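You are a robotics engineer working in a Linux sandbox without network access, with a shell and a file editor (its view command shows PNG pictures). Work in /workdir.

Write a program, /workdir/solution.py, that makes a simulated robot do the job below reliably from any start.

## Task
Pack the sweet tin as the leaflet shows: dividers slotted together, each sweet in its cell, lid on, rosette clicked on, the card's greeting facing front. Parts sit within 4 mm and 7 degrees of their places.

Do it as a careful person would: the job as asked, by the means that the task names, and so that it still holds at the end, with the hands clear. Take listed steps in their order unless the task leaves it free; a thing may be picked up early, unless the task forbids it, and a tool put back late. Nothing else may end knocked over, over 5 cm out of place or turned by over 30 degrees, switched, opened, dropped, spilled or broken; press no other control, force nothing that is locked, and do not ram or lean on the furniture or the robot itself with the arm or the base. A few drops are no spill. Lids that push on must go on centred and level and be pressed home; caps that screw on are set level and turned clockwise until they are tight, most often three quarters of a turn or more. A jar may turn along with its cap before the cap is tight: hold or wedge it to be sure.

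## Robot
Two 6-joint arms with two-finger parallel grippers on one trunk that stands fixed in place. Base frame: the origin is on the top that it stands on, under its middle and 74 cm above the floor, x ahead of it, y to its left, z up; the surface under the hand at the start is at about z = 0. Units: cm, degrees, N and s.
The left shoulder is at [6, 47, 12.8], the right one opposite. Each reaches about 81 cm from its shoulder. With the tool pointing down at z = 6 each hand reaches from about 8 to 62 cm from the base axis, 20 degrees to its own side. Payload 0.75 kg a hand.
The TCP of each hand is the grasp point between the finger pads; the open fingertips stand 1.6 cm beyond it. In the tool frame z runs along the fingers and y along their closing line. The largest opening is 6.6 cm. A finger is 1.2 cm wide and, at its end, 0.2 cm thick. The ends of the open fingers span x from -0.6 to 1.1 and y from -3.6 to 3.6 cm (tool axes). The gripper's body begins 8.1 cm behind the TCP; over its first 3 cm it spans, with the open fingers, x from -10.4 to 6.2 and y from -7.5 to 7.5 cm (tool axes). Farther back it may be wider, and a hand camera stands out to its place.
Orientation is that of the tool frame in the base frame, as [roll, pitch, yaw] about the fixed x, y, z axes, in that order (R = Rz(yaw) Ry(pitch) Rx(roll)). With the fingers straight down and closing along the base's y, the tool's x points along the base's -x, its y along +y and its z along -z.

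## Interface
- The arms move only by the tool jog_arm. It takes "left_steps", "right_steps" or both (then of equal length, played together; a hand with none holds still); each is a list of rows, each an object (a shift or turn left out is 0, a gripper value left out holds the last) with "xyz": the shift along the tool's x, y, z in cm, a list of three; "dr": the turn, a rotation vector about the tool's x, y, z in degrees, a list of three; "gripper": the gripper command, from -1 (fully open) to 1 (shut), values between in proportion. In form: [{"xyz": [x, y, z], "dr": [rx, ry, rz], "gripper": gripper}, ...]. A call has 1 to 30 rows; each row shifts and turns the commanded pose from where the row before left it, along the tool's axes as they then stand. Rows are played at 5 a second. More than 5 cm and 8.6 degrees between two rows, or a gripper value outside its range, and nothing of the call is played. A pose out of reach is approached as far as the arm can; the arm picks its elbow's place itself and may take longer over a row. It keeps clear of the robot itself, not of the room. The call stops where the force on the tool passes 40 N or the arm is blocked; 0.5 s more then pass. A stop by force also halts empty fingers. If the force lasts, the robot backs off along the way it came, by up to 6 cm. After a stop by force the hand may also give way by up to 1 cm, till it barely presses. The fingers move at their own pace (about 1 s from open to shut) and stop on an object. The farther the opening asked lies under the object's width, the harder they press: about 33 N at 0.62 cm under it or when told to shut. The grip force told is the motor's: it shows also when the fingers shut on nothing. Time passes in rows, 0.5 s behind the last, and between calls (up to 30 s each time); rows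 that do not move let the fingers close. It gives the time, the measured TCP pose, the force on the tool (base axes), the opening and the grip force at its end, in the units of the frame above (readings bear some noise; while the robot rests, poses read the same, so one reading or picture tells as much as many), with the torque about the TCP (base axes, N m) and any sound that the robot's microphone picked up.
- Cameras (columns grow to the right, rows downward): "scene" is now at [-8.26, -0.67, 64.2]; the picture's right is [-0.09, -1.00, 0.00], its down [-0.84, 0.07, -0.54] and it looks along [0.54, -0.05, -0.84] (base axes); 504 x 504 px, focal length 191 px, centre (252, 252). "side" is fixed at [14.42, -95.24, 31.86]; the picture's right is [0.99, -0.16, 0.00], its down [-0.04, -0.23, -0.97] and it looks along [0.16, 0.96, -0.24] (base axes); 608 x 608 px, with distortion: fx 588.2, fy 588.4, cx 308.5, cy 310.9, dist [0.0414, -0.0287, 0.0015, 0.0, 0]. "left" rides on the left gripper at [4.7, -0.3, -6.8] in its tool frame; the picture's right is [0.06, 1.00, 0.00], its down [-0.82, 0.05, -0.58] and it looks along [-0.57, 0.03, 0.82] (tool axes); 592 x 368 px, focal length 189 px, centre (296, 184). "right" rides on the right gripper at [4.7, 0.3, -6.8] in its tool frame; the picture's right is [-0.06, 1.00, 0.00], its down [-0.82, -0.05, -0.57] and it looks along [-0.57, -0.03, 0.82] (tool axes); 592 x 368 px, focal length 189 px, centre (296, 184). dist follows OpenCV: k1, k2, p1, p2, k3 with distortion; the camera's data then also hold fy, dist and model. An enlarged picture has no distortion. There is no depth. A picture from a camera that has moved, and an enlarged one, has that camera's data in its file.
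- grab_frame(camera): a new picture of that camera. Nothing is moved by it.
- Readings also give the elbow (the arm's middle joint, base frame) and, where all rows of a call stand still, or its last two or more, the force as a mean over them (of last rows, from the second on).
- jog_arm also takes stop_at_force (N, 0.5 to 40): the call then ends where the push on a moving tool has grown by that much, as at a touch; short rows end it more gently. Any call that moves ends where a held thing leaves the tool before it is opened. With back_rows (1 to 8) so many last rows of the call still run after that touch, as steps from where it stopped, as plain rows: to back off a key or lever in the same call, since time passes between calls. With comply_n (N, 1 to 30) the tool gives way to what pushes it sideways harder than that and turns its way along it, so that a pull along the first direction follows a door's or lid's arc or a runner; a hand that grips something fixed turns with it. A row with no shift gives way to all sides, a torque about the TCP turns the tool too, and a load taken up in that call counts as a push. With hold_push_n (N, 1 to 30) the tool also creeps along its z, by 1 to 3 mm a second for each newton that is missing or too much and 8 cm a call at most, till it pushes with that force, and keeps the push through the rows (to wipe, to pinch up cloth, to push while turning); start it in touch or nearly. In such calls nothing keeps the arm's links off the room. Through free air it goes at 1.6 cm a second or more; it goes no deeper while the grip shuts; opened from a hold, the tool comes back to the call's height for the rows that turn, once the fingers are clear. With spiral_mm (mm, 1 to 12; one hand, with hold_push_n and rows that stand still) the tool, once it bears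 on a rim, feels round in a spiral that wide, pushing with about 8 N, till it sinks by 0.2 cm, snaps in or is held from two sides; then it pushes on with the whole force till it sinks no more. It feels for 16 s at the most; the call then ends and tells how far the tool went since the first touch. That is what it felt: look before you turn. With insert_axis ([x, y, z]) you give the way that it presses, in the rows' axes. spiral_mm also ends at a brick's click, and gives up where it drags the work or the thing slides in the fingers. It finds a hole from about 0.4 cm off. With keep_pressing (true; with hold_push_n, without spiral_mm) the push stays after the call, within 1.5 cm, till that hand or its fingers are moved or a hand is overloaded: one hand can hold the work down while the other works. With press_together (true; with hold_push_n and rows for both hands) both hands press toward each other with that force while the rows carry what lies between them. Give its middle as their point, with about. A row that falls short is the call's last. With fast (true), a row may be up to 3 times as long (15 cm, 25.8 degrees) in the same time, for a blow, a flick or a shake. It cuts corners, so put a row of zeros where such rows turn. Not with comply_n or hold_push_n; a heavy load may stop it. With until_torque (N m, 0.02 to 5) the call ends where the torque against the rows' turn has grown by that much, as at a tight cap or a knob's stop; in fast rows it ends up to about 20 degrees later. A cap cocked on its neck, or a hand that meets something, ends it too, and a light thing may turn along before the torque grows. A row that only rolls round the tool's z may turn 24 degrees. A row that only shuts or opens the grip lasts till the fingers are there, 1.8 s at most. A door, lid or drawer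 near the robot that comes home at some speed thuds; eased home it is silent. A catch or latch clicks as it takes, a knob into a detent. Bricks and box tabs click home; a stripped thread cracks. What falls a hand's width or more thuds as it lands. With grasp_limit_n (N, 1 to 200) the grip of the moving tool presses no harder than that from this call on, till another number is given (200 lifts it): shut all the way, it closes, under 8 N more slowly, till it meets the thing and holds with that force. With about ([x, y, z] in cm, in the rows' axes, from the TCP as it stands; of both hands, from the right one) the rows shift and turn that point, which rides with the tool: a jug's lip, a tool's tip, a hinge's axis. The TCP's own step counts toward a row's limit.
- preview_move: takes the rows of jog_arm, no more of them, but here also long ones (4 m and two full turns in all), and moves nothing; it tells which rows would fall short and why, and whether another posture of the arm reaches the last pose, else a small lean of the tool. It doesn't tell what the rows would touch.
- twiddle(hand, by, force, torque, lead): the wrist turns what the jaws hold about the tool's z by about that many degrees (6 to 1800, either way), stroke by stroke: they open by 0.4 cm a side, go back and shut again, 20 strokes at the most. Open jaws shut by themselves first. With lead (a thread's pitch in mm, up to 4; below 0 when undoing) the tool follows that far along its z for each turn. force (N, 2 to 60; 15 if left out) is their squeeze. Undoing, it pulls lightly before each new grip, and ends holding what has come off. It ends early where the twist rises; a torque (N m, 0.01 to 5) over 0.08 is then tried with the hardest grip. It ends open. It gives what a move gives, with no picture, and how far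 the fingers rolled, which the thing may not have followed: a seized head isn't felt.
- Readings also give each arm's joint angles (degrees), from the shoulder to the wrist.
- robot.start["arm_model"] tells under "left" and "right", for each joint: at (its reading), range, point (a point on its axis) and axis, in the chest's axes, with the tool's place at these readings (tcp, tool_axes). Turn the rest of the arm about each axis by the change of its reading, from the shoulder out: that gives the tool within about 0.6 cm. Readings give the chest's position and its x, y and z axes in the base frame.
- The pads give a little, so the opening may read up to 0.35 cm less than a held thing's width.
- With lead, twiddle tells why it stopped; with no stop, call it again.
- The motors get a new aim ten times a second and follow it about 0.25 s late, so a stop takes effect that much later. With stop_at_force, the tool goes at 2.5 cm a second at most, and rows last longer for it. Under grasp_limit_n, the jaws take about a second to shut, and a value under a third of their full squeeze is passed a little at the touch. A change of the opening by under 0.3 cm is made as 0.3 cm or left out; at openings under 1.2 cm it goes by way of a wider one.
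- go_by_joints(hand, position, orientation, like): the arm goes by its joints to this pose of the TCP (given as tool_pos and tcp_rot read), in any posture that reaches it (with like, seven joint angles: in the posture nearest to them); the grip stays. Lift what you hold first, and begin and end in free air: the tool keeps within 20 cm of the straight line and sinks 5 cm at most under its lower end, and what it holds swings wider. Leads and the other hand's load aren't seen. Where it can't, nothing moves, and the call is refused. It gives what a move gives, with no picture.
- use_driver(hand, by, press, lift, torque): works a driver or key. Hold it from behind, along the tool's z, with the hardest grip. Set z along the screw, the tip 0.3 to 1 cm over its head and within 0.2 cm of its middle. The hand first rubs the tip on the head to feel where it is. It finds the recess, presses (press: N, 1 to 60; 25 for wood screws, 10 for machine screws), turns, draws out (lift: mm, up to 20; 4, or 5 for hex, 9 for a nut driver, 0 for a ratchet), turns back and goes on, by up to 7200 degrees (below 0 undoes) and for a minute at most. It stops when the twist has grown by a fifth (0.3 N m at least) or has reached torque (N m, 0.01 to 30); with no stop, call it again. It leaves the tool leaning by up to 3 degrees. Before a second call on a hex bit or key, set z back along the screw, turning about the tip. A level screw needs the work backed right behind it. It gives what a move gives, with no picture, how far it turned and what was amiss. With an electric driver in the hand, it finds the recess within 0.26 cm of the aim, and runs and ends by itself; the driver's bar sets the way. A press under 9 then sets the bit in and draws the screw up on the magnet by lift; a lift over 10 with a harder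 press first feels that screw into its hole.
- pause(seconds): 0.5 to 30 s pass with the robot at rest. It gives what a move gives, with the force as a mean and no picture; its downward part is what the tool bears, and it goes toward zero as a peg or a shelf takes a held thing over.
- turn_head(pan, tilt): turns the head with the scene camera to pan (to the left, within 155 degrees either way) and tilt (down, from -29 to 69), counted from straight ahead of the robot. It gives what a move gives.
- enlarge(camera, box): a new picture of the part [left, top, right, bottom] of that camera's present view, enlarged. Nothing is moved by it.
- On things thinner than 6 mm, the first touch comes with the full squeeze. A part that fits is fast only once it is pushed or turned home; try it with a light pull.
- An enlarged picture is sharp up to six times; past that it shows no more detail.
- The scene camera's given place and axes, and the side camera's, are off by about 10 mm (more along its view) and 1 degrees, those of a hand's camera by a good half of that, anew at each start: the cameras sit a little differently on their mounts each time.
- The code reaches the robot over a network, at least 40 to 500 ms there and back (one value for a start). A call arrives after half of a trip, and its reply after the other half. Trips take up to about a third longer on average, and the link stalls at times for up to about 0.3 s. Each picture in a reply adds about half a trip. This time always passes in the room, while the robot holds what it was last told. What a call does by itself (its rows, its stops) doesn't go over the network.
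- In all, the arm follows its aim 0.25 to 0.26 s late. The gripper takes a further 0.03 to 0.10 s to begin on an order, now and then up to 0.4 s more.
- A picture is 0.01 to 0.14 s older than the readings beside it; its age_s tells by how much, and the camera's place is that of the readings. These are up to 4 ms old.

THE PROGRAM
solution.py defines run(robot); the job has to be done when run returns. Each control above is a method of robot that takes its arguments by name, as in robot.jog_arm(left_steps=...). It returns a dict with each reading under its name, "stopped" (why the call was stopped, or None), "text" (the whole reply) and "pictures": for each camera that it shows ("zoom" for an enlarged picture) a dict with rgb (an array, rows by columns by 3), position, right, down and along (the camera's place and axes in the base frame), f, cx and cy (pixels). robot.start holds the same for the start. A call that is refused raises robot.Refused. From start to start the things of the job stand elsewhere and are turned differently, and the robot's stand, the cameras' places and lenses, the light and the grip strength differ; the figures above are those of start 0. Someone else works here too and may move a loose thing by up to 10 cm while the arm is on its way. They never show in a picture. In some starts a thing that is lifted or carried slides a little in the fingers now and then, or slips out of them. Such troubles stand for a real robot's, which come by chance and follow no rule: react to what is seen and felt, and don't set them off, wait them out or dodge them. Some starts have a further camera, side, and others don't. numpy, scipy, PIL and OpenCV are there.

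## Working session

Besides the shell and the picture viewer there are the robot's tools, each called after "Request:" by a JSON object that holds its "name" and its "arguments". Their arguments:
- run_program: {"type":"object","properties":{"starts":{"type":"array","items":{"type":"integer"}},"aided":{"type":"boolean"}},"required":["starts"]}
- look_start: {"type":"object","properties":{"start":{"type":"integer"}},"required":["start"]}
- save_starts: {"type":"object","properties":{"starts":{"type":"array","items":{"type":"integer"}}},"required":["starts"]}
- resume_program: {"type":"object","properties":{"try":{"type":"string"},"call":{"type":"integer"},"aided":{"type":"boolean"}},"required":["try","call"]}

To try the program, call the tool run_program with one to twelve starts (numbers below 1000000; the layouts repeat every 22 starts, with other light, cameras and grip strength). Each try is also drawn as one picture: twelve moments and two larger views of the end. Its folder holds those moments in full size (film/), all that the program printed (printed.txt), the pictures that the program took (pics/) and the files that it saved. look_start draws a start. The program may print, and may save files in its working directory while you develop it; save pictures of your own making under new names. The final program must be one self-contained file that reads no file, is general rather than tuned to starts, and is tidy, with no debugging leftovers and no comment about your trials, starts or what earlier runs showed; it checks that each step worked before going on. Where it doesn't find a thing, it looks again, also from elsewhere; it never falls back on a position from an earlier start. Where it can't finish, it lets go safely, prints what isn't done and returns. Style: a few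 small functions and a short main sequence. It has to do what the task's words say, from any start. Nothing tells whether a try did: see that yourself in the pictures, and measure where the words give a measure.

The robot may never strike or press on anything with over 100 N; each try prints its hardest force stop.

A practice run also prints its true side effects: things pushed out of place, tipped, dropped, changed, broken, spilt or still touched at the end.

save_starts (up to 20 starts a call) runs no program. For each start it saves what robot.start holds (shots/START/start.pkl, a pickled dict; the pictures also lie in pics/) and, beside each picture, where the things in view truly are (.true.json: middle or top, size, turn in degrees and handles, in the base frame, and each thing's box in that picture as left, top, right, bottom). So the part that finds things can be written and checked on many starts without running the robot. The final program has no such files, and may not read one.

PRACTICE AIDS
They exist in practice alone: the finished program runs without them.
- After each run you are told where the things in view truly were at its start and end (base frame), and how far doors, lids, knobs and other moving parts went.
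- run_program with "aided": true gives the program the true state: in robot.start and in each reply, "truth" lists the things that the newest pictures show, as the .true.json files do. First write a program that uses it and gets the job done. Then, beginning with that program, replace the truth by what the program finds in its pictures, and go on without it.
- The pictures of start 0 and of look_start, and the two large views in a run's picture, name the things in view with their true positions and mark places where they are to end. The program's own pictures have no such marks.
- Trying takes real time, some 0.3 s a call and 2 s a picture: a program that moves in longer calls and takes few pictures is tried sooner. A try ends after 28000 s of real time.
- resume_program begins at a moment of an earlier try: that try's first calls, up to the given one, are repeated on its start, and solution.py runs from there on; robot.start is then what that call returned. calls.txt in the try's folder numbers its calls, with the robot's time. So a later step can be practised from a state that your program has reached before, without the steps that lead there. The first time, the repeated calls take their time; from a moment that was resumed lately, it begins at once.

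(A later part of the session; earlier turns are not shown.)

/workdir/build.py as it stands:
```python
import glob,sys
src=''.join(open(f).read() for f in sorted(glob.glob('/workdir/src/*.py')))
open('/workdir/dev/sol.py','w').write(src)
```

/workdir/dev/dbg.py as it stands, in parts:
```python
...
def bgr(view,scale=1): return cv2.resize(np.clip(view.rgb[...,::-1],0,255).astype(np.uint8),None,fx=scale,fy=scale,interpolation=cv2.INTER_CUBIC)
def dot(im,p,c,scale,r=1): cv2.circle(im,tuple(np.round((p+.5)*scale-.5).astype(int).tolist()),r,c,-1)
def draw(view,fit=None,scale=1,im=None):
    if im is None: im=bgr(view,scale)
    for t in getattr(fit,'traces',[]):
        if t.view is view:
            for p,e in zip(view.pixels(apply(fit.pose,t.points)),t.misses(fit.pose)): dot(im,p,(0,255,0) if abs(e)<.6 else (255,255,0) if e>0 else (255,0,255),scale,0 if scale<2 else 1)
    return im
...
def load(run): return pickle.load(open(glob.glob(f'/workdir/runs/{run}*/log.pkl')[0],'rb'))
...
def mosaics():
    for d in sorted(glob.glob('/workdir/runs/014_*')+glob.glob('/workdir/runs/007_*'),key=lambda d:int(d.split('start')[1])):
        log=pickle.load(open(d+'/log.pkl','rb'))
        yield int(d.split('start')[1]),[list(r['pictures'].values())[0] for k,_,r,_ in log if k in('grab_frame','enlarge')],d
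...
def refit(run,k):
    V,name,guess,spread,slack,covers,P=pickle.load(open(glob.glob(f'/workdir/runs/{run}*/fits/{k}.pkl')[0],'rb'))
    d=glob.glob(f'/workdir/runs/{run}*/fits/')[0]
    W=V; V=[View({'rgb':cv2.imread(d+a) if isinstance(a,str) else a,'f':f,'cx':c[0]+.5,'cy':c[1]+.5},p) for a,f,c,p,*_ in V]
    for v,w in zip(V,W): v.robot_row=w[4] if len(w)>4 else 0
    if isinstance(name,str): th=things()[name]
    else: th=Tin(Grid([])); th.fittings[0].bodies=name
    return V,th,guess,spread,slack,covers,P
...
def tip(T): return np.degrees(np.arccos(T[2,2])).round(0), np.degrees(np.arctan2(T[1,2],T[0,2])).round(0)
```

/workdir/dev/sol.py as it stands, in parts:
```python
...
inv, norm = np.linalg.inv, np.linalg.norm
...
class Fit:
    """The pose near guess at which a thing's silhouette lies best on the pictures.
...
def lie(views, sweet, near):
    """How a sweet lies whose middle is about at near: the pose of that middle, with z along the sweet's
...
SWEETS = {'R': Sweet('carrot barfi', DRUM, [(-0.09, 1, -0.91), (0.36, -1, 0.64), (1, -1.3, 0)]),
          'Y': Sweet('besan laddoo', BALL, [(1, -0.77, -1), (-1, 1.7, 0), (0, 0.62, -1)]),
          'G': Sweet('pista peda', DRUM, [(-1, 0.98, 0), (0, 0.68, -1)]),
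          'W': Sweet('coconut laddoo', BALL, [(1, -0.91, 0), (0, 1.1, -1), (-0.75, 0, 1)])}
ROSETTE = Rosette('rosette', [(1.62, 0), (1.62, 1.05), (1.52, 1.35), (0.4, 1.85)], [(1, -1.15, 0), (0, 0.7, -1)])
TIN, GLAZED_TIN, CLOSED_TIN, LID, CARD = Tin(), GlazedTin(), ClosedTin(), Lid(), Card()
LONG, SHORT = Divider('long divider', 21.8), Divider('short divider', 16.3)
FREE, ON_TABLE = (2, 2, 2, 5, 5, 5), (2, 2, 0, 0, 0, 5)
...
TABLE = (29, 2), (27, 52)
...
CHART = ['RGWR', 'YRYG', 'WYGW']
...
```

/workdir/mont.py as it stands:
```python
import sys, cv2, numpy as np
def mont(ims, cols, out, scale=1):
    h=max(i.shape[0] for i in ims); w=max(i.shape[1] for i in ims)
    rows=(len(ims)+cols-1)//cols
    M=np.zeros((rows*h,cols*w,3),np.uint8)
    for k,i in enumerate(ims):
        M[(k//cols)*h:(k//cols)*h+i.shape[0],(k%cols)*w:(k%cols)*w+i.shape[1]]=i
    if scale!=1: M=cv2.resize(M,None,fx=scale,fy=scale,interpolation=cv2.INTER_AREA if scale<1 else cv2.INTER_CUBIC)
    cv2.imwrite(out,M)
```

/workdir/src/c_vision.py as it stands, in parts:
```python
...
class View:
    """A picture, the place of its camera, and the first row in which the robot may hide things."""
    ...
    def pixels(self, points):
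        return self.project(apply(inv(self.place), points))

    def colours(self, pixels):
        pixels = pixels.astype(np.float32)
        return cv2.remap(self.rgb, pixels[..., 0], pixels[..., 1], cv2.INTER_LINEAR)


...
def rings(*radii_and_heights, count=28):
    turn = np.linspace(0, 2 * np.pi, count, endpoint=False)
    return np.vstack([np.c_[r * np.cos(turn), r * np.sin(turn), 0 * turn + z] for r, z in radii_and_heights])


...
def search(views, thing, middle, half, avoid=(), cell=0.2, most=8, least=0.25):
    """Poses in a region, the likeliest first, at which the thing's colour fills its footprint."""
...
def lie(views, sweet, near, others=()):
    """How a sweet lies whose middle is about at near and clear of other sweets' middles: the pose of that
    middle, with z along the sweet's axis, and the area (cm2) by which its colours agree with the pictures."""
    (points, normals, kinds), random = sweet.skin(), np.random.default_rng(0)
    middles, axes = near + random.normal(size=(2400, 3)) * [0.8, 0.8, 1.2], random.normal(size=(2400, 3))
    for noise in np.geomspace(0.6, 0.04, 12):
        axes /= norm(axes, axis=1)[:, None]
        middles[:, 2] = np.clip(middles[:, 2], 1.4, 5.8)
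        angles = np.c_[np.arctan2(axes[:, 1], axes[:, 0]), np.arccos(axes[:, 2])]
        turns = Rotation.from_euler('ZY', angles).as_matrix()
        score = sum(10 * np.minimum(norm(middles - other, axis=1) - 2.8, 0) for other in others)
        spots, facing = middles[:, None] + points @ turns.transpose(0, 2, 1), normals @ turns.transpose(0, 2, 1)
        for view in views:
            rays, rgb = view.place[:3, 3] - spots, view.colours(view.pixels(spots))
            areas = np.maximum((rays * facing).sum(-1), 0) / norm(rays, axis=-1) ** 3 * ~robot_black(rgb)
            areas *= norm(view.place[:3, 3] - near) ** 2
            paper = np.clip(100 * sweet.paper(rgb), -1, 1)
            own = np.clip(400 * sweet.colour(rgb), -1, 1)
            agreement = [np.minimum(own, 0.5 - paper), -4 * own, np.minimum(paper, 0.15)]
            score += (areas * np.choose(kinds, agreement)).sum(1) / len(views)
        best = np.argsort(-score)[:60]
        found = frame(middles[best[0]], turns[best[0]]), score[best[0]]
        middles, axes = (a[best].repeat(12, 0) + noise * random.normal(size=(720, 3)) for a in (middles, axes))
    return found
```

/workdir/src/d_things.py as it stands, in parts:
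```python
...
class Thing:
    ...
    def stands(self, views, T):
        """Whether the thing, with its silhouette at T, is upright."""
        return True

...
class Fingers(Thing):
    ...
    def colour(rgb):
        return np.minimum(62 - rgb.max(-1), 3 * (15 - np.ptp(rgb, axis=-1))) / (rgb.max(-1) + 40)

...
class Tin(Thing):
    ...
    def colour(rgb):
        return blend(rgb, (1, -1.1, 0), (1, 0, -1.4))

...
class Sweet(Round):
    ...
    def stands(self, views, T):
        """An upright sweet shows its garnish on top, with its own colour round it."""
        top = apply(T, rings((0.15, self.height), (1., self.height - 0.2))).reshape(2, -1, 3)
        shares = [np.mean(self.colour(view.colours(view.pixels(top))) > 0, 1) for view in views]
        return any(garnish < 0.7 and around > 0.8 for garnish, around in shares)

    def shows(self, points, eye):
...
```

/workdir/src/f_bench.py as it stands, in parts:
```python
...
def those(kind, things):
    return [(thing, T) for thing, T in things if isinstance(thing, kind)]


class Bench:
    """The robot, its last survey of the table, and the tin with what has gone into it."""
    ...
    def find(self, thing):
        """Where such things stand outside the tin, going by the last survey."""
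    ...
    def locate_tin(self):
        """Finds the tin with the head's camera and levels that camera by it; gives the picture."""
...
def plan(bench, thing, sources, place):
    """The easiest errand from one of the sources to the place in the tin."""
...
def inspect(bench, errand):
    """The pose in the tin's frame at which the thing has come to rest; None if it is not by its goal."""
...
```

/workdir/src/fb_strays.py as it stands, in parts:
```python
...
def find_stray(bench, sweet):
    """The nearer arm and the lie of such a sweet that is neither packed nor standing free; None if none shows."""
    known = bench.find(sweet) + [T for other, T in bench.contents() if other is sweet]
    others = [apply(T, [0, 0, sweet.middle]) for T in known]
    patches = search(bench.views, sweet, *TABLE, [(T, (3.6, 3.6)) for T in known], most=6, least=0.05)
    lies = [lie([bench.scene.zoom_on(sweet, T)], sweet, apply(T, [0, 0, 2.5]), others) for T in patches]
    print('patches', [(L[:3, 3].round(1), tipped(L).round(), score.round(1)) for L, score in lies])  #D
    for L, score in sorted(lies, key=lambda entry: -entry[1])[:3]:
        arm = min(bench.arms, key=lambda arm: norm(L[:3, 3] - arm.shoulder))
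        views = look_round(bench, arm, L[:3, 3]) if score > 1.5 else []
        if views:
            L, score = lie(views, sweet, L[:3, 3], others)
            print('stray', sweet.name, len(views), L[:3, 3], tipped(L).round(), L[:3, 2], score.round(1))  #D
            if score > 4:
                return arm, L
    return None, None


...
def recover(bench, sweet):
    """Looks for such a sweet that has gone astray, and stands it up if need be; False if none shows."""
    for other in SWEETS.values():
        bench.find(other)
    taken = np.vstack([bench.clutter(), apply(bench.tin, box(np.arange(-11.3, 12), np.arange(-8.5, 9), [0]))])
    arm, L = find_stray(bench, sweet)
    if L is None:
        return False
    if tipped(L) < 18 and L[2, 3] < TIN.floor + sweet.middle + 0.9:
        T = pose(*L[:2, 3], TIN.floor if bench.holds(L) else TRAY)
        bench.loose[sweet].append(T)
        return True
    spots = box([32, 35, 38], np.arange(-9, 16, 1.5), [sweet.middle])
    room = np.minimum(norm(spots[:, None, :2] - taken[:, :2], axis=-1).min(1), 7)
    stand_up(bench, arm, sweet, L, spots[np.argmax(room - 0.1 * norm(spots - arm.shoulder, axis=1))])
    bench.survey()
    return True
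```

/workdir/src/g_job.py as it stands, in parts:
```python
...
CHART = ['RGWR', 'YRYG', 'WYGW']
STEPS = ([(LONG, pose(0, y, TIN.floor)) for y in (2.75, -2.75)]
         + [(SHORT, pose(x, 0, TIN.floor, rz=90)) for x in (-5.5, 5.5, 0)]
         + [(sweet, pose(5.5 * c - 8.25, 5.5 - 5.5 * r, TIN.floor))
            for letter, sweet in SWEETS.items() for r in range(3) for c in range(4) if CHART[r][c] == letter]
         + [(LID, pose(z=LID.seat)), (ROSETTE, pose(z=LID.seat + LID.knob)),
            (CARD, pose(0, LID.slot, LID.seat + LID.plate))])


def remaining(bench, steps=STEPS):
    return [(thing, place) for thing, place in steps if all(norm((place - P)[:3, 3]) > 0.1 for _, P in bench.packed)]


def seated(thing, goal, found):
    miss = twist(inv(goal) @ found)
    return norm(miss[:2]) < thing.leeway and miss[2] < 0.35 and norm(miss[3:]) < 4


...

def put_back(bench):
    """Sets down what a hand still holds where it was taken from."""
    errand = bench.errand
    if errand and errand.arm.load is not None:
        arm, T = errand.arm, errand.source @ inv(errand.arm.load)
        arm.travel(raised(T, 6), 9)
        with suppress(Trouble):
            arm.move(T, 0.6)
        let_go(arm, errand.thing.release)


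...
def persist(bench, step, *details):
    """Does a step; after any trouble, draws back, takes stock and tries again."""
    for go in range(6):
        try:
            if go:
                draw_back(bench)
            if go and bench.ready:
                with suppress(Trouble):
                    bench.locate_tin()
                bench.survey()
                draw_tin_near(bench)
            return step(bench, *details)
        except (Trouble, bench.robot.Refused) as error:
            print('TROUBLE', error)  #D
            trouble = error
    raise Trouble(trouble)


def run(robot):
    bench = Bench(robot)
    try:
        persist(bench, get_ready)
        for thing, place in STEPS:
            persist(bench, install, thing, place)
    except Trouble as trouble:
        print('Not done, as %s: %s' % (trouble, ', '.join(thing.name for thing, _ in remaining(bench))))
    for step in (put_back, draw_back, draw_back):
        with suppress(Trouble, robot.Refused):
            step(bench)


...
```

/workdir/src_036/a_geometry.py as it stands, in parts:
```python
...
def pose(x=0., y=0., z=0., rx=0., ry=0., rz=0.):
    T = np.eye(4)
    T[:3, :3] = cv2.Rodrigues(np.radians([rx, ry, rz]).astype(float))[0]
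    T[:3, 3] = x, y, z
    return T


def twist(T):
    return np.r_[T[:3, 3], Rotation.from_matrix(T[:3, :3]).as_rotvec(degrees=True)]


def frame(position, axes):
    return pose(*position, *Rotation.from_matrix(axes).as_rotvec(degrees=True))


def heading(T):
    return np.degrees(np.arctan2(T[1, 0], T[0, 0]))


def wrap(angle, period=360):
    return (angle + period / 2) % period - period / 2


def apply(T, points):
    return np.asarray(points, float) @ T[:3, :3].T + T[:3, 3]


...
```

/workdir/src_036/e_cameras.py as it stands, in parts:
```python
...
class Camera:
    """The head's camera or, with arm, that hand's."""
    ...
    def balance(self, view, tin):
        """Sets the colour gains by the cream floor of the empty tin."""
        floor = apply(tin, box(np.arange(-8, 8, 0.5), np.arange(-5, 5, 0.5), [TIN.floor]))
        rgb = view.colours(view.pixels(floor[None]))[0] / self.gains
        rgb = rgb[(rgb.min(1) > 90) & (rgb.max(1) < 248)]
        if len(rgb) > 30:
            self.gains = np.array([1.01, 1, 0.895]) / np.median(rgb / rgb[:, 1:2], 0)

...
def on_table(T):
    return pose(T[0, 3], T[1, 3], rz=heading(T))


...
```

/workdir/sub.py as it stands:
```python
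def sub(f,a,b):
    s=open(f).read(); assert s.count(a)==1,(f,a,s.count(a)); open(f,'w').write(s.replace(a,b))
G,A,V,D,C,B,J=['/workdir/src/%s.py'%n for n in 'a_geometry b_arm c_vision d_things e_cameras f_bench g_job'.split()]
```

```bash
cd /workdir && cat > /tmp/e.py <<'E'
import sys; sys.path.insert(0,'/workdir')
from sub import *
S='/workdir/src/fb_strays.py'
sub(S,"L[2, 3] < TIN.floor + sweet.middle + 0.9:","L[2, 3] < 3.6:")
sub(J,'''STEPS = ([(LONG, pose(0, y, TIN.floor)) for y in (2.75, -2.75)]
         + [(SHORT, pose(x, 0, TIN.floor, rz=90)) for x in (-5.5, 5.5, 0)]
         + [(sweet, pose(5.5 * c - 8.25, 5.5 - 5.5 * r, TIN.floor))
            for letter, sweet in SWEETS.items() for r in range(3) for c in range(4) if CHART[r][c] == letter]
         + [(LID, pose(z=LID.seat)), (ROSETTE, pose(z=LID.seat + LID.knob)),
            (CARD, pose(0, LID.slot, LID.seat + LID.plate))])
''','''FILLING = ([(LONG, pose(0, y, TIN.floor)) for y in (2.75, -2.75)]
           + [(SHORT, pose(x, 0, TIN.floor, rz=90)) for x in (-5.5, 5.5, 0)]
           + [(sweet, pose(5.5 * c - 8.25, 5.5 - 5.5 * r, TIN.floor))
              for letter, sweet in SWEETS.items() for r in range(3) for c in range(4) if CHART[r][c] == letter])
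STEPS = FILLING + [(LID, pose(z=LID.seat)), (ROSETTE, pose(z=LID.seat + LID.knob)),
                   (CARD, pose(0, LID.slot, LID.seat + LID.plate))]
''')
sub(J,'''def put_back(bench):''','''def recheck(bench):
    """Looks over the filled tin, and takes the sweets off the record that no longer sit in their places."""
    view = bench.locate_tin()
    for sweet, goal in those(Sweet, bench.packed):
        found = Fit([view], sweet, bench.tin @ goal, sweet.rest, 0.8).pose
        print('recheck', sweet.name, sweet.stands([view], found), twist(inv(bench.tin @ goal) @ found)[:3])  #D
        if not (sweet.stands([view], found) and seated(sweet, bench.tin @ goal, found)):
            found = inspect(bench, plan(bench, sweet, [bench.tin @ goal], goal))
            if found is None or not seated(sweet, goal, found):
                bench.packed = [(thing, place) for thing, place in bench.packed if place is not goal]


def put_back(bench):''')
sub(J,'''def run(robot):''','''def pack(bench, steps):
    for thing, place in remaining(bench, steps):
        persist(bench, install, thing, place)


def run(robot):''')
sub(J,'''        for thing, place in STEPS:
            persist(bench, install, thing, place)
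''','''        pack(bench, FILLING)
        persist(bench, recheck)
        pack(bench, STEPS)
''')
sub(J,"for go in range(6):","for go in range(8):")
E
python /tmp/e.py; python build.py; grep -n '^tin\|TROUBLE' runs/036_start0/printed.txt | tail -8;  grep -B1 '^tin' runs/036_start0/printed.txt | tail -4; grep -h '^inspect' runs/036_start0/printed.txt | cut -c1-90
```

```text
405:tin [ 19.74  -1.28   0.     0.     0.   -89.94] berth [ 20.   -1.2   0.    0.    0.  -90. ]
410:TROUBLE the coconut laddoo is not where it was
412:tin [ 19.74  -1.28   0.     0.     0.   -89.93] berth [ 20.   -1.2   0.    0.    0.  -90. ]
417:TROUBLE the coconut laddoo is not where it was
419:tin [ 19.74  -1.28   0.     0.     0.   -89.94] berth [ 20.   -1.2   0.    0.    0.  -90. ]
424:TROUBLE the coconut laddoo is not where it was
426:tin [ 19.74  -1.28   0.     0.     0.   -89.94] berth [ 20.   -1.2   0.    0.    0.  -90. ]
432:TROUBLE the coconut laddoo is not where it was
tin [ 19.74  -1.28   0.     0.     0.   -89.94] berth [ 20.   -1.2   0.    0.    0.  -90. ]
--
  #530 tin q0.91 w0.84 n653 d [ 0.12  0.73  0.    0.    0.   -2.94]
tin [ 19.74  -1.28   0.     0.     0.   -89.94] berth [ 20.   -1.2   0.    0.    0.  -90. ]
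inspect long divider 0.67 [0.76 0.62] [ 0.07  0.12  0.01 -0.   -0.15  0.07]
inspect long divider 0.7 [0.28 0.77] [-0.03  0.05 -0.1  -0.   -0.02 -0.12]
inspect short divider 0.79 [0.67 0.81] [-0.05 -0.03 -0.01 -0.    0.09  0.05]
inspect short divider 0.57 [0.3  0.66] [-0.02  0.02  0.01 -0.   -0.18  0.21]
inspect short divider 0.85 [0.71 0.87] [ 0.04  0.01  0.02 -0.    0.3   0.08]
inspect carrot barfi 0.94 [0.95 0.9 ] [ 0.17 -0.07  0.33 -0.   -0.    0.  ]
inspect carrot barfi 0.97 [0.96 0.94] [ 0.16 -0.12  0.18  0.   -0.    0.  ]
inspect carrot barfi 0.97 [0.96 0.93] [ 0.11  0.18 -0.08 -0.   -0.   -0.  ]
inspect besan laddoo 0.89 [0.93 0.85] [-0.1  -0.12 -0.06 -0.   -0.   -0.  ]
inspect besan laddoo 0.9 [0.96 0.86] [-0.08  0.02 -0.1  -0.   -0.    0.  ]
inspect besan laddoo 0.91 [0.96 0.87] [ 0.03 -0.07 -0.02 -0.   -0.    0.  ]
inspect pista peda 0.98 [0.96 0.95] [ 0.14 -0.03 -0.1   0.    0.    0.  ]
inspect pista peda 0.95 [0.95 0.93] [-0.07  0.03 -0.12  0.   -0.    0.  ]
inspect pista peda 0.96 [0.96 0.93] [-0.02  0.04 -0.14 -0.   -0.    0.  ]
inspect coconut laddoo 0.83 [0.96 0.76] [ 0.05 -0.04 -0.08 -0.   -0.   -0.  ]
```

```bash
cd /workdir && cat > /tmp/t.py <<'E'
import sys,time,re; sys.path.insert(0,'dev')
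from dbg import *
a=refit('036_start0',530); f=Fit(*a); v=a[0][0]; tin=on_table(f.pose); v.place=tin@inv(f.pose)@v.place
if abs(wrap(heading(tin)+90))>90: tin=tin@pose(rz=180)
im=bgr(v,2)
for sw,g in STEPS[5:15]:
    ft=Fit([v],sw,tin@g,sw.rest,0.8); print(sw.name,round(ft.quality,2),sw.stands([v],ft.pose),twist(inv(tin@g)@ft.pose)[:3]); im=draw(v,ft,2,im)
cv2.imwrite('v/a.png',im[150:850])
V=refit('036_start0',531)[0]; print(len(V))
sw=SWEETS['W']; known=[tin@STEPS[14][1]]
for T in search(V,sw,*TABLE,[(T,(3.6,3.6)) for T in known],most=6,least=.05):
    v=min(V,key=lambda v:norm(v.pixels(T[:3,3])-v.size/2)); L,s=lie([v],sw,apply(T,[0,0,2.5]),[apply(known[0],[0,0,1.75])]); print(T[:2,3],L[:3,3],tip(L),s.round(1))
for c in 'RYG':
    sw=SWEETS[c]; known=[tin@g for t,g in STEPS if t is sw]
    for T in search(V,sw,*TABLE,[(T,(3.6,3.6)) for T in known],most=6,least=.05):
        v=min(V,key=lambda v:norm(v.pixels(T[:3,3])-v.size/2)); L,s=lie([v],sw,apply(T,[0,0,2.5]),[apply(k,[0,0,1.75]) for k in known]); print(c,T[:2,3],L[:3,3],tip(L),s.round(1))
E
python /tmp/t.py
```

```text
carrot barfi 1.0 True [ 0.06 -0.15 -0.01]
carrot barfi 1.0 True [-0.14 -0.07 -0.  ]
carrot barfi 0.93 True [-0.01  0.12 -0.  ]
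besan laddoo 0.97 True [-0.04 -0.2  -0.  ]
besan laddoo 0.95 True [-0.07 -0.08 -0.  ]
besan laddoo 0.82 True [ 0.06 -0.03  0.  ]
pista peda 0.82 False [ 0.14  0.12 -0.  ]
pista peda 0.91 True [ 0.05 -0.01 -0.01]
pista peda 0.97 True [-0.07 -0.05 -0.01]
coconut laddoo 0.97 True [ 0.05 -0.04 -0.01]
6
[37.26 16.86] [37.25 16.67  3.67] (np.float64(7.0), np.float64(-166.0)) 9.9
[13.86 -9.54] [13.2  -9.48  4.37] (np.float64(88.0), np.float64(-177.0)) 3.2
[23.86  3.26] [22.04  2.93  5.64] (np.float64(63.0), np.float64(-162.0)) 10.5
[13.86  7.06] [14.33  7.82  1.62] (np.float64(142.0), np.float64(87.0)) 1.7
[48.46 15.06] [49.1  15.42  3.7 ] (np.float64(38.0), np.float64(-173.0)) 4.0
[49.06 -4.74] [52.19 -2.1   5.8 ] (np.float64(49.0), np.float64(175.0)) 9.6
R [ 42.72 -47.68] [ 45.26 -50.03   1.42] (np.float64(28.0), np.float64(121.0)) 0.3
R [42.32 47.72] [43.84 48.72  3.16] (np.float64(28.0), np.float64(-132.0)) 0.1
R [11.32 -3.28] [12.38 -1.48  1.52] (np.float64(108.0), np.float64(180.0)) 2.1
R [11.32  1.12] [12.51 -1.5   1.4 ] (np.float64(111.0), np.float64(179.0)) 1.6
R [11.32  3.32] [13.97  6.96  3.05] (np.float64(153.0), np.float64(10.0)) 1.6
R [ 11.32 -10.68] [14.52 -8.99  1.46] (np.float64(160.0), np.float64(-27.0)) 1.3
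Y [ 38.46 -32.94] [ 40.27 -32.49   1.46] (np.float64(54.0), np.float64(128.0)) -3.8
Y [ 42.66 -47.74] [ 44.95 -49.67   1.82] (np.float64(25.0), np.float64(121.0)) 0.4
Y [42.26 47.66] [43.32 48.37  3.51] (np.float64(25.0), np.float64(-120.0)) 0.3
Y [ 44.46 -32.54] [ 46.76 -33.44   1.63] (np.float64(27.0), np.float64(138.0)) -4.3
Y [ 48.06 -48.74] [ 48.27 -49.31   5.09] (np.float64(85.0), np.float64(-179.0)) 0.5
Y [47.66 48.46] [47.49 49.29  5.4 ] (np.float64(85.0), np.float64(-168.0)) 0.5
G [ 37.92 -32.08] [ 39.67 -33.11   1.45] (np.float64(37.0), np.float64(144.0)) -3.7
G [ 43.52 -32.08] [ 45.85 -32.88   1.66] (np.float64(54.0), np.float64(137.0)) -2.0
G [ 42.72 -47.68] [ 45.26 -50.03   1.42] (np.float64(28.0), np.float64(121.0)) 0.3
G [42.32 47.72] [43.84 48.72  3.16] (np.float64(28.0), np.float64(-132.0)) 0.1
G [ 28.72 -41.08] [ 30.28 -42.05   1.44] (np.float64(40.0), np.float64(125.0)) -4.4
G [ 48.12 -48.88] [ 49.36 -49.54   5.51] (np.float64(58.0), np.float64(123.0)) 0.4
```

View /workdir/v/a.png

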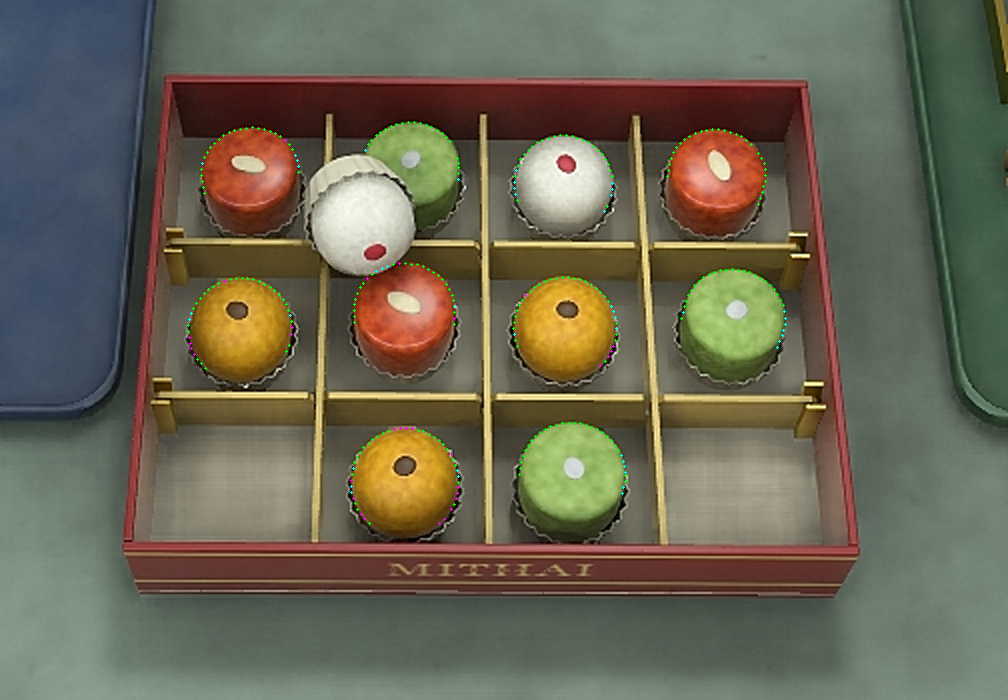

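```bash
cd /workdir && cat > /tmp/e.py <<'E'
import sys; sys.path.insert(0,'/workdir')
from sub import *
S='/workdir/src/fb_strays.py'
sub(V,"""        found = frame(middles[best[0]], turns[best[0]]), score[best[0]]
        middles, axes = (a[best].repeat(12, 0) + noise * random.normal(size=(720, 3)) for a in (middles, axes))
    return found
""","""        found, area = frame(middles[best[0]], turns[best[0]]), score[best[0]]
        middles, axes = (a[best].repeat(12, 0) + noise * random.normal(size=(720, 3)) for a in (middles, axes))
    halos = [view.colours(view.pixels(found[:3, 3] + rings((2.7, 0))[None] @ view.place[:3, :3].T)) for view in views]
    return found, area - 10 * max(0, np.mean(sweet.colour(np.array(halos)) > 0) - 0.3)
""")
sub(S,"search(bench.views, sweet, *TABLE, [(T, (3.6, 3.6))","search(bench.views, sweet, (25, 2), (21, 44), [(T, (3.6, 3.6))")
E
python /tmp/e.py; python build.py; cat > /tmp/t.py <<'E'
import sys,time,re; sys.path.insert(0,'dev')
from dbg import *
from multiprocessing import Pool
def f(j):
    n,P,d=j
    S=Camera(None); V=[S.view(p) for p in P]
    c=search(V[:1],TIN,(30,0),(22,25),cell=.3); S.balance(V[0],c[0]); V=[S.view(p) for p in P]
    ft=Fit(V[1:],TIN,c[0],FREE,1.5); S.levelling=on_table(ft.pose)@inv(ft.pose); V=[S.view(p) for p in P]
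    b=Bench.__new__(Bench); b.views=V[1:]; b.loose={}; b.tin=on_table(ft.pose); b.packed=[]
    out=[]
    for c,sw in SWEETS.items():
        F=b.find(sw); G=[]
        for T in F:
            top = apply(T, rings((0.15, sw.height), (1., sw.height - 0.2))).reshape(2, -1, 3)
            G.append(max([np.mean(sw.colour(v.colours(v.pixels(top))) > 0, 1) for v in b.views],key=lambda s:s[1]))
        out.append('%s%d %.1f/%.1f'%(c,len(F),np.max(G,0)[0],np.min(G,0)[1]))
    return n,len(P),round(V[1].f),out,max(T[0,3] for L in b.loose.values() for T in L).round()
with Pool(2) as p:
    for r in p.imap(f,mosaics()): print(*r)
E
time python /tmp/t.py
```

```text
1 7 680 ['R3 0.0/1.0', 'Y2 0.6/0.9', 'G3 0.0/1.0', 'W3 0.0/1.0'] 35.0multiprocessing.pool.RemoteTraceback: 
"""
Traceback (most recent call last):
  File "/tmp/t.py", line 16, in f
    out.append('%s%d %.1f/%.1f'%(c,len(F),np.max(G,0)[0],np.min(G,0)[1]))
                                          ~~~~~~^^^^^
ValueError: zero-size array to reduction operation maximum which has no identity
"""

The above exception was the direct cause of the following exception:

Traceback (most recent call last):
  File "/tmp/t.py", line 19, in <module>
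    for r in p.imap(f,mosaics()): print(*r)
             ~~~~~~^^^^^^^^^^^^^
ValueError: zero-size array to reduction operation maximum which has no identity

real	0m4.787s
user	0m8.774s
sys	0m0.324s
```

```bash
cd /workdir && cat > /tmp/t.py <<'E'
import sys,time,re; sys.path.insert(0,'dev')
from dbg import *
from multiprocessing import Pool
Sweet.stands=lambda *a: True
def f(j):
    n,P,d=j
    S=Camera(None); V=[S.view(p) for p in P]
    c=search(V[:1],TIN,(30,0),(22,25),cell=.3); S.balance(V[0],c[0]); V=[S.view(p) for p in P]
    ft=Fit(V[1:],TIN,c[0],FREE,1.5); S.levelling=on_table(ft.pose)@inv(ft.pose); V=[S.view(p) for p in P]
    b=Bench.__new__(Bench); b.views=V[1:]; b.loose={}; b.tin=on_table(ft.pose); b.packed=[]
    out=[]
    for c,sw in SWEETS.items():
        for T in b.find(sw):
            v=min(b.views,key=lambda v:abs(v.pixels(T[:3,3])-v.size/2).max())
            p=v.pixels(apply(T,[0,0,2])).astype(int); w=View({'rgb':v.rgb[max(p[1]-40,0):p[1]+40,max(p[0]-40,0):p[0]+40],'f':v.f,'cx':v.centre[0]+.5-max(p[0]-40,0),'cy':v.centre[1]+.5-max(p[1]-40,0)},v.place)
            out.append((n,c,T,w))
    return out
with Pool(2) as p: R=sum(p.map(f,mosaics()),[])
pickle.dump(R,open('/tmp/S.pkl','wb')); print(len(R),max(r[2][0,3] for r in R))
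E
python /tmp/t.py; cat > /tmp/t2.py <<'E'
import sys,time,re; sys.path.insert(0,'dev')
from dbg import *
R=pickle.load(open('/tmp/S.pkl','rb')); ims=[]
for c,sw in SWEETS.items():
    X=[]
    for n,k,T,v in R:
        if k==c:
            top=apply(T, rings((0.15, sw.height), (1., sw.height - 0.2))).reshape(2, -1, 3)
            X.append((*np.mean(sw.colour(v.colours(v.pixels(top))) > 0, 1),T,v,top))
    print(c,len(X),np.sort([x[0] for x in X])[-8:],np.sort([x[1] for x in X])[:8])
    for x in sorted(X,key=lambda x:x[1]-x[0])[:4]:
        im=bgr(x[3],3)
        for p in x[3].pixels(x[4].reshape(-1,3)): dot(im,p,(255,0,0),3,0)
        ims.append(cv2.resize(im,(240,240)))
mont(ims,4,'v/a.png')
E
python /tmp/t2.py
```

```text
216 50.55098758584273
R 54 [0. 0. 0. 0. 0. 0. 0. 0.] [0.68 1.   1.   1.   1.   1.   1.   1.  ]
Y 54 [0.96 0.96 0.96 0.96 1.   1.   1.   1.  ] [0.39 0.64 0.64 0.64 0.64 0.68 0.68 0.68]
G 54 [0. 0. 0. 0. 0. 0. 0. 0.] [0.54 1.   1.   1.   1.   1.   1.   1.  ]
W 54 [0. 0. 0. 0. 0. 0. 0. 0.] [0.   0.   0.61 0.96 1.   1.   1.   1.  ]
```

View /workdir/v/a.png

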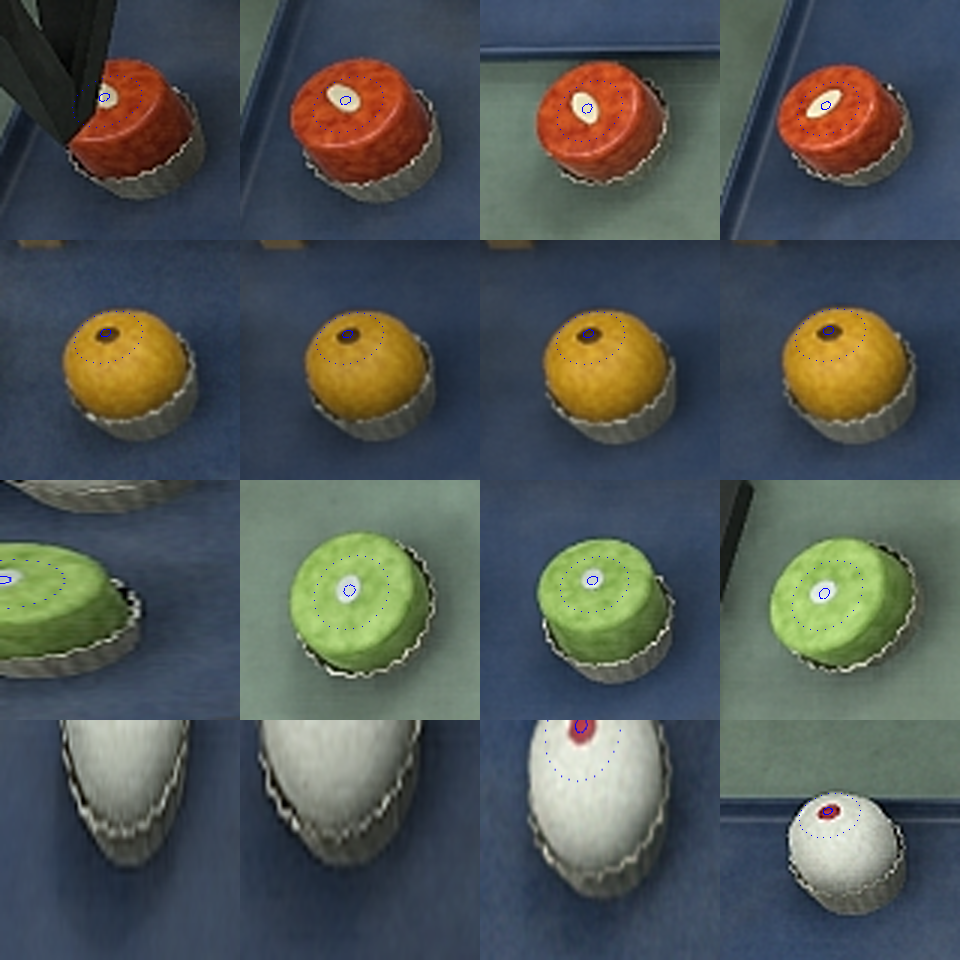

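```bash
cd /workdir && cat > /tmp/e.py <<'E'
import sys; sys.path.insert(0,'/workdir')
from sub import *
S='/workdir/src/fb_strays.py'
sub(D,'''        top = apply(T, rings((0.15, self.height), (1., self.height - 0.2))).reshape(2, -1, 3)
        shares = [np.mean(self.colour(view.colours(view.pixels(top))) > 0, 1) for view in views]
        return any(garnish < 0.7 and around > 0.8 for garnish, around in shares)
''','''        top = apply(T, rings((0.15, self.height), (0.8, self.height - 0.15))).reshape(2, -1, 3)
        for garnish, around in (view.colours(view.pixels(top)) for view in views):
            own = np.median(around, 0)
            if np.mean(self.colour(around) > 0) > 0.7 and np.median(norm(garnish - own, axis=1)) > 0.2 * norm(own):
                return True
        return False
''')
sub(S,"search(bench.views, sweet, (25, 2), (21, 44), [(T, (3.6, 3.6))","search(bench.views, sweet, *TABLE, [(T, (3.6, 3.6))")
E
python /tmp/e.py; python build.py; cat > /tmp/t2.py <<'E'
import sys,time,re; sys.path.insert(0,'dev')
from dbg import *
R=pickle.load(open('/tmp/S.pkl','rb')); ims=[]
for c,sw in SWEETS.items():
    X=[]
    for n,k,T,v in R:
        if k==c:
            top=apply(T, rings((0.15, sw.height), (.8, sw.height - 0.15))).reshape(2, -1, 3); g,a=v.colours(v.pixels(top)); own=np.median(a,0)
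            X.append((np.median(norm(g-own,axis=1))/(norm(own)+1),np.mean(sw.colour(a)>0)))
    print(c,len(X),np.sort([x[0] for x in X])[:8],np.sort([x[1] for x in X])[:8])
print([(r[0],r[2][:2,3].round()) for r in R if r[2][0,3]>42])
from multiprocessing import Pool
def f(j):
    n,P,d=j
    S=Camera(None); V=[S.view(p) for p in P]
    c=search(V[:1],TIN,(30,0),(22,25),cell=.3); S.balance(V[0],c[0]); V=[S.view(p) for p in P]
    ft=Fit(V[1:],TIN,c[0],FREE,1.5); S.levelling=on_table(ft.pose)@inv(ft.pose); V=[S.view(p) for p in P][1:]
    out=[]
    for c,sw in SWEETS.items():
        known=[r[2] for r in R if r[0]==n and r[1]==c]
        for T in search(V,sw,*TABLE,[(T,(3.6,3.6)) for T in known],most=4,least=.05):
            v=min(V,key=lambda v:abs(v.pixels(T[:3,3])-v.size/2).max()); L,s=lie([v],sw,apply(T,[0,0,2.5]),[apply(k,[0,0,1.75]) for k in known])
            if s>2: out.append((c,L[:3,3].round(),float(s.round(1))))
    return n,out
with Pool(2) as p:
    for r in p.imap(f,mosaics()): print(*r)
E
time python /tmp/t2.py
```

```text
R 54 [0.97 0.99 0.99 0.99 1.   1.   1.   1.  ] [0.68 0.89 0.89 0.93 0.93 0.93 0.93 0.93]
Y 54 [0.   0.53 0.54 0.55 0.55 0.56 0.56 0.56] [0.32 1.   1.   1.   1.   1.   1.   1.  ]
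G 54 [0.45 0.45 0.45 0.45 0.46 0.46 0.46 0.46] [0.54 1.   1.   1.   1.   1.   1.   1.  ]
W 54 [0.   0.   0.53 0.53 0.53 0.53 0.53 0.54] [0.   0.   0.61 1.   1.   1.   1.   1.  ]
[(3, array([43., 18.])), (4, array([43., 21.])), (16, array([42., 41.])), (16, array([42., 34.])), (16, array([42., 27.])), (16, array([44., 17.])), (18, array([42., 31.])), (18, array([42., 24.])), (18, array([49., 17.])), (18, array([49., 24.])), (18, array([51., 30.]))]
1 [('R', array([34., 35.,  5.]), 8.5), ('W', array([48., 16.,  4.]), 3.8), ('W', array([48., -4.,  6.]), 6.7), ('W', array([ 37., -11.,   5.]), 4.7), ('W', array([48., -2.,  5.]), 4.4)]
2 [('Y', array([39., 28.,  5.]), 5.7), ('Y', array([25., 29.,  5.]), 5.4), ('W', array([54., 15.,  4.]), 3.5), ('W', array([39., 14.,  5.]), 10.2), ('W', array([ 44., -11.,   6.]), 4.5)]
3 [('R', array([40., 40.,  4.]), 8.8), ('R', array([33., 38.,  5.]), 8.3), ('Y', array([40., 33.,  4.]), 6.1), ('Y', array([19., 34.,  4.]), 7.2), ('G', array([19., 40.,  4.]), 10.4), ('W', array([54., 20.,  5.]), 3.0), ('W', array([57.,  2.,  6.]), 4.5), ('W', array([42.,  5.,  5.]), 3.3), ('W', array([41., 17.,  5.]), 9.9)]
4 [('R', array([38., 41.,  5.]), 8.3), ('Y', array([38., 34.,  4.]), 5.4), ('Y', array([24., 43.,  4.]), 5.6), ('W', array([40., 20.,  5.]), 10.3), ('W', array([52., 20.,  5.]), 4.0), ('W', array([40., -6.,  6.]), 4.7)]
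5 [('R', array([39., 35.,  5.]), 8.8), ('G', array([39., 22.,  5.]), 8.9), ('W', array([53., -4.,  5.]), 6.3), ('W', array([52., -2.,  6.]), 5.5), ('W', array([52., 15.,  6.]), 4.0), ('W', array([40.,  4.,  5.]), 3.7)]
8 [('R', array([38., 38.,  5.]), 8.2), ('Y', array([38., 32.,  4.]), 4.9), ('Y', array([32., 32.,  5.]), 5.1), ('W', array([38., 18.,  5.]), 10.2), ('W', array([55., 19.,  2.]), 3.2)]
9 [('R', array([35., 34.,  4.]), 8.8), ('Y', array([35., 28.,  4.]), 6.3), ('Y', array([28., 35.,  5.]), 6.5), ('W', array([53., 14.,  2.]), 4.0), ('W', array([49., -6.,  6.]), 6.7), ('W', array([31., -8.,  6.]), 6.1), ('W', array([31.,  3.,  6.]), 5.8)]
11 [('R', array([38., 35.,  5.]), 8.1), ('Y', array([38., 28.,  4.]), 5.0), ('W', array([51., 15.,  6.]), 3.9), ('W', array([52., -4.,  6.]), 5.8), ('W', array([51., -3.,  6.]), 5.7)]
12 [('R', array([39., 38.,  4.]), 8.1), ('R', array([32., 38.,  5.]), 8.2), ('Y', array([39., 31.,  4.]), 5.5), ('W', array([54., 18.,  4.]), 4.1), ('W', array([38., 17.,  5.]), 10.3), ('W', array([42.,  6.,  5.]), 3.6)]
13 [('R', array([38., 44.,  5.]), 7.9), ('R', array([41., 48.,  1.]), 5.1), ('Y', array([38., 38.,  4.]), 6.1), ('Y', array([24., 38.,  5.]), 6.3), ('W', array([38., 24.,  5.]), 9.7), ('W', array([53., 25.,  4.]), 3.3), ('W', array([55.,  7.,  6.]), 5.5), ('W', array([41., -1.,  5.]), 3.4)]
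13 [('R', array([38., 45.,  5.]), 8.3), ('Y', array([38., 38.,  4.]), 5.8), ('Y', array([24., 38.,  5.]), 7.3), ('G', array([31., 31.,  5.]), 8.9), ('W', array([52., 25.,  4.]), 3.8), ('W', array([37., 24.,  5.]), 2.6), ('W', array([54.,  7.,  6.]), 5.6), ('W', array([41., -1.,  5.]), 3.5)]
15 [('R', array([39., 35.,  4.]), 8.1), ('Y', array([39., 28.,  4.]), 5.4), ('W', array([53., 15.,  5.]), 4.1), ('W', array([54., -5.,  6.]), 6.2), ('W', array([54., -5.,  6.]), 6.7), ('W', array([ 41., -10.,   6.]), 3.6)]
16 [('R', array([41., 40.,  4.]), 8.4), ('Y', array([21., 42.,  4.]), 6.7), ('W', array([34., 19.,  5.]), 10.3), ('W', array([46., -6.,  5.]), 4.7), ('W', array([58., 20.,  2.]), 3.6)]
17 [('G', array([35., 20.,  4.]), 9.0), ('W', array([51., -6.,  6.]), 5.6), ('W', array([50., 12.,  3.]), 4.1), ('W', array([38.,  1.,  4.]), 3.5), ('W', array([31.,  0.,  6.]), 5.3)]
18 [('Y', array([34., 30.,  5.]), 5.9), ('G', array([40., 30.,  5.]), 8.6), ('W', array([48., 29.,  5.]), 9.0), ('W', array([46., 23.,  5.]), 9.7), ('W', array([54., 18.,  4.]), 4.3), ('W', array([47., 16.,  5.]), 9.8)]
19 [('R', array([38., 35.,  5.]), 8.0), ('R', array([28., 36.,  5.]), 8.3), ('Y', array([38., 28.,  4.]), 5.1), ('W', array([38., 14.,  4.]), 10.1), ('W', array([52., 15.,  5.]), 4.3), ('W', array([31., 14.,  5.]), 10.6)]
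20 [('R', array([37., 35.,  4.]), 8.6), ('W', array([53., -3.,  6.]), 5.6), ('W', array([53., -3.,  6.]), 5.6), ('W', array([49., 15.,  6.]), 3.8)]
21 [('R', array([39., 39.,  4.]), 8.6), ('Y', array([39., 32.,  5.]), 5.3), ('W', array([32., 18.,  5.]), 10.2), ('W', array([39., 18.,  5.]), 9.8), ('W', array([54., 19.,  3.]), 4.0), ('W', array([53.,  1.,  5.]), 5.3)]
real	4m2.153s
user	7m37.647s
sys	0m16.670s
```

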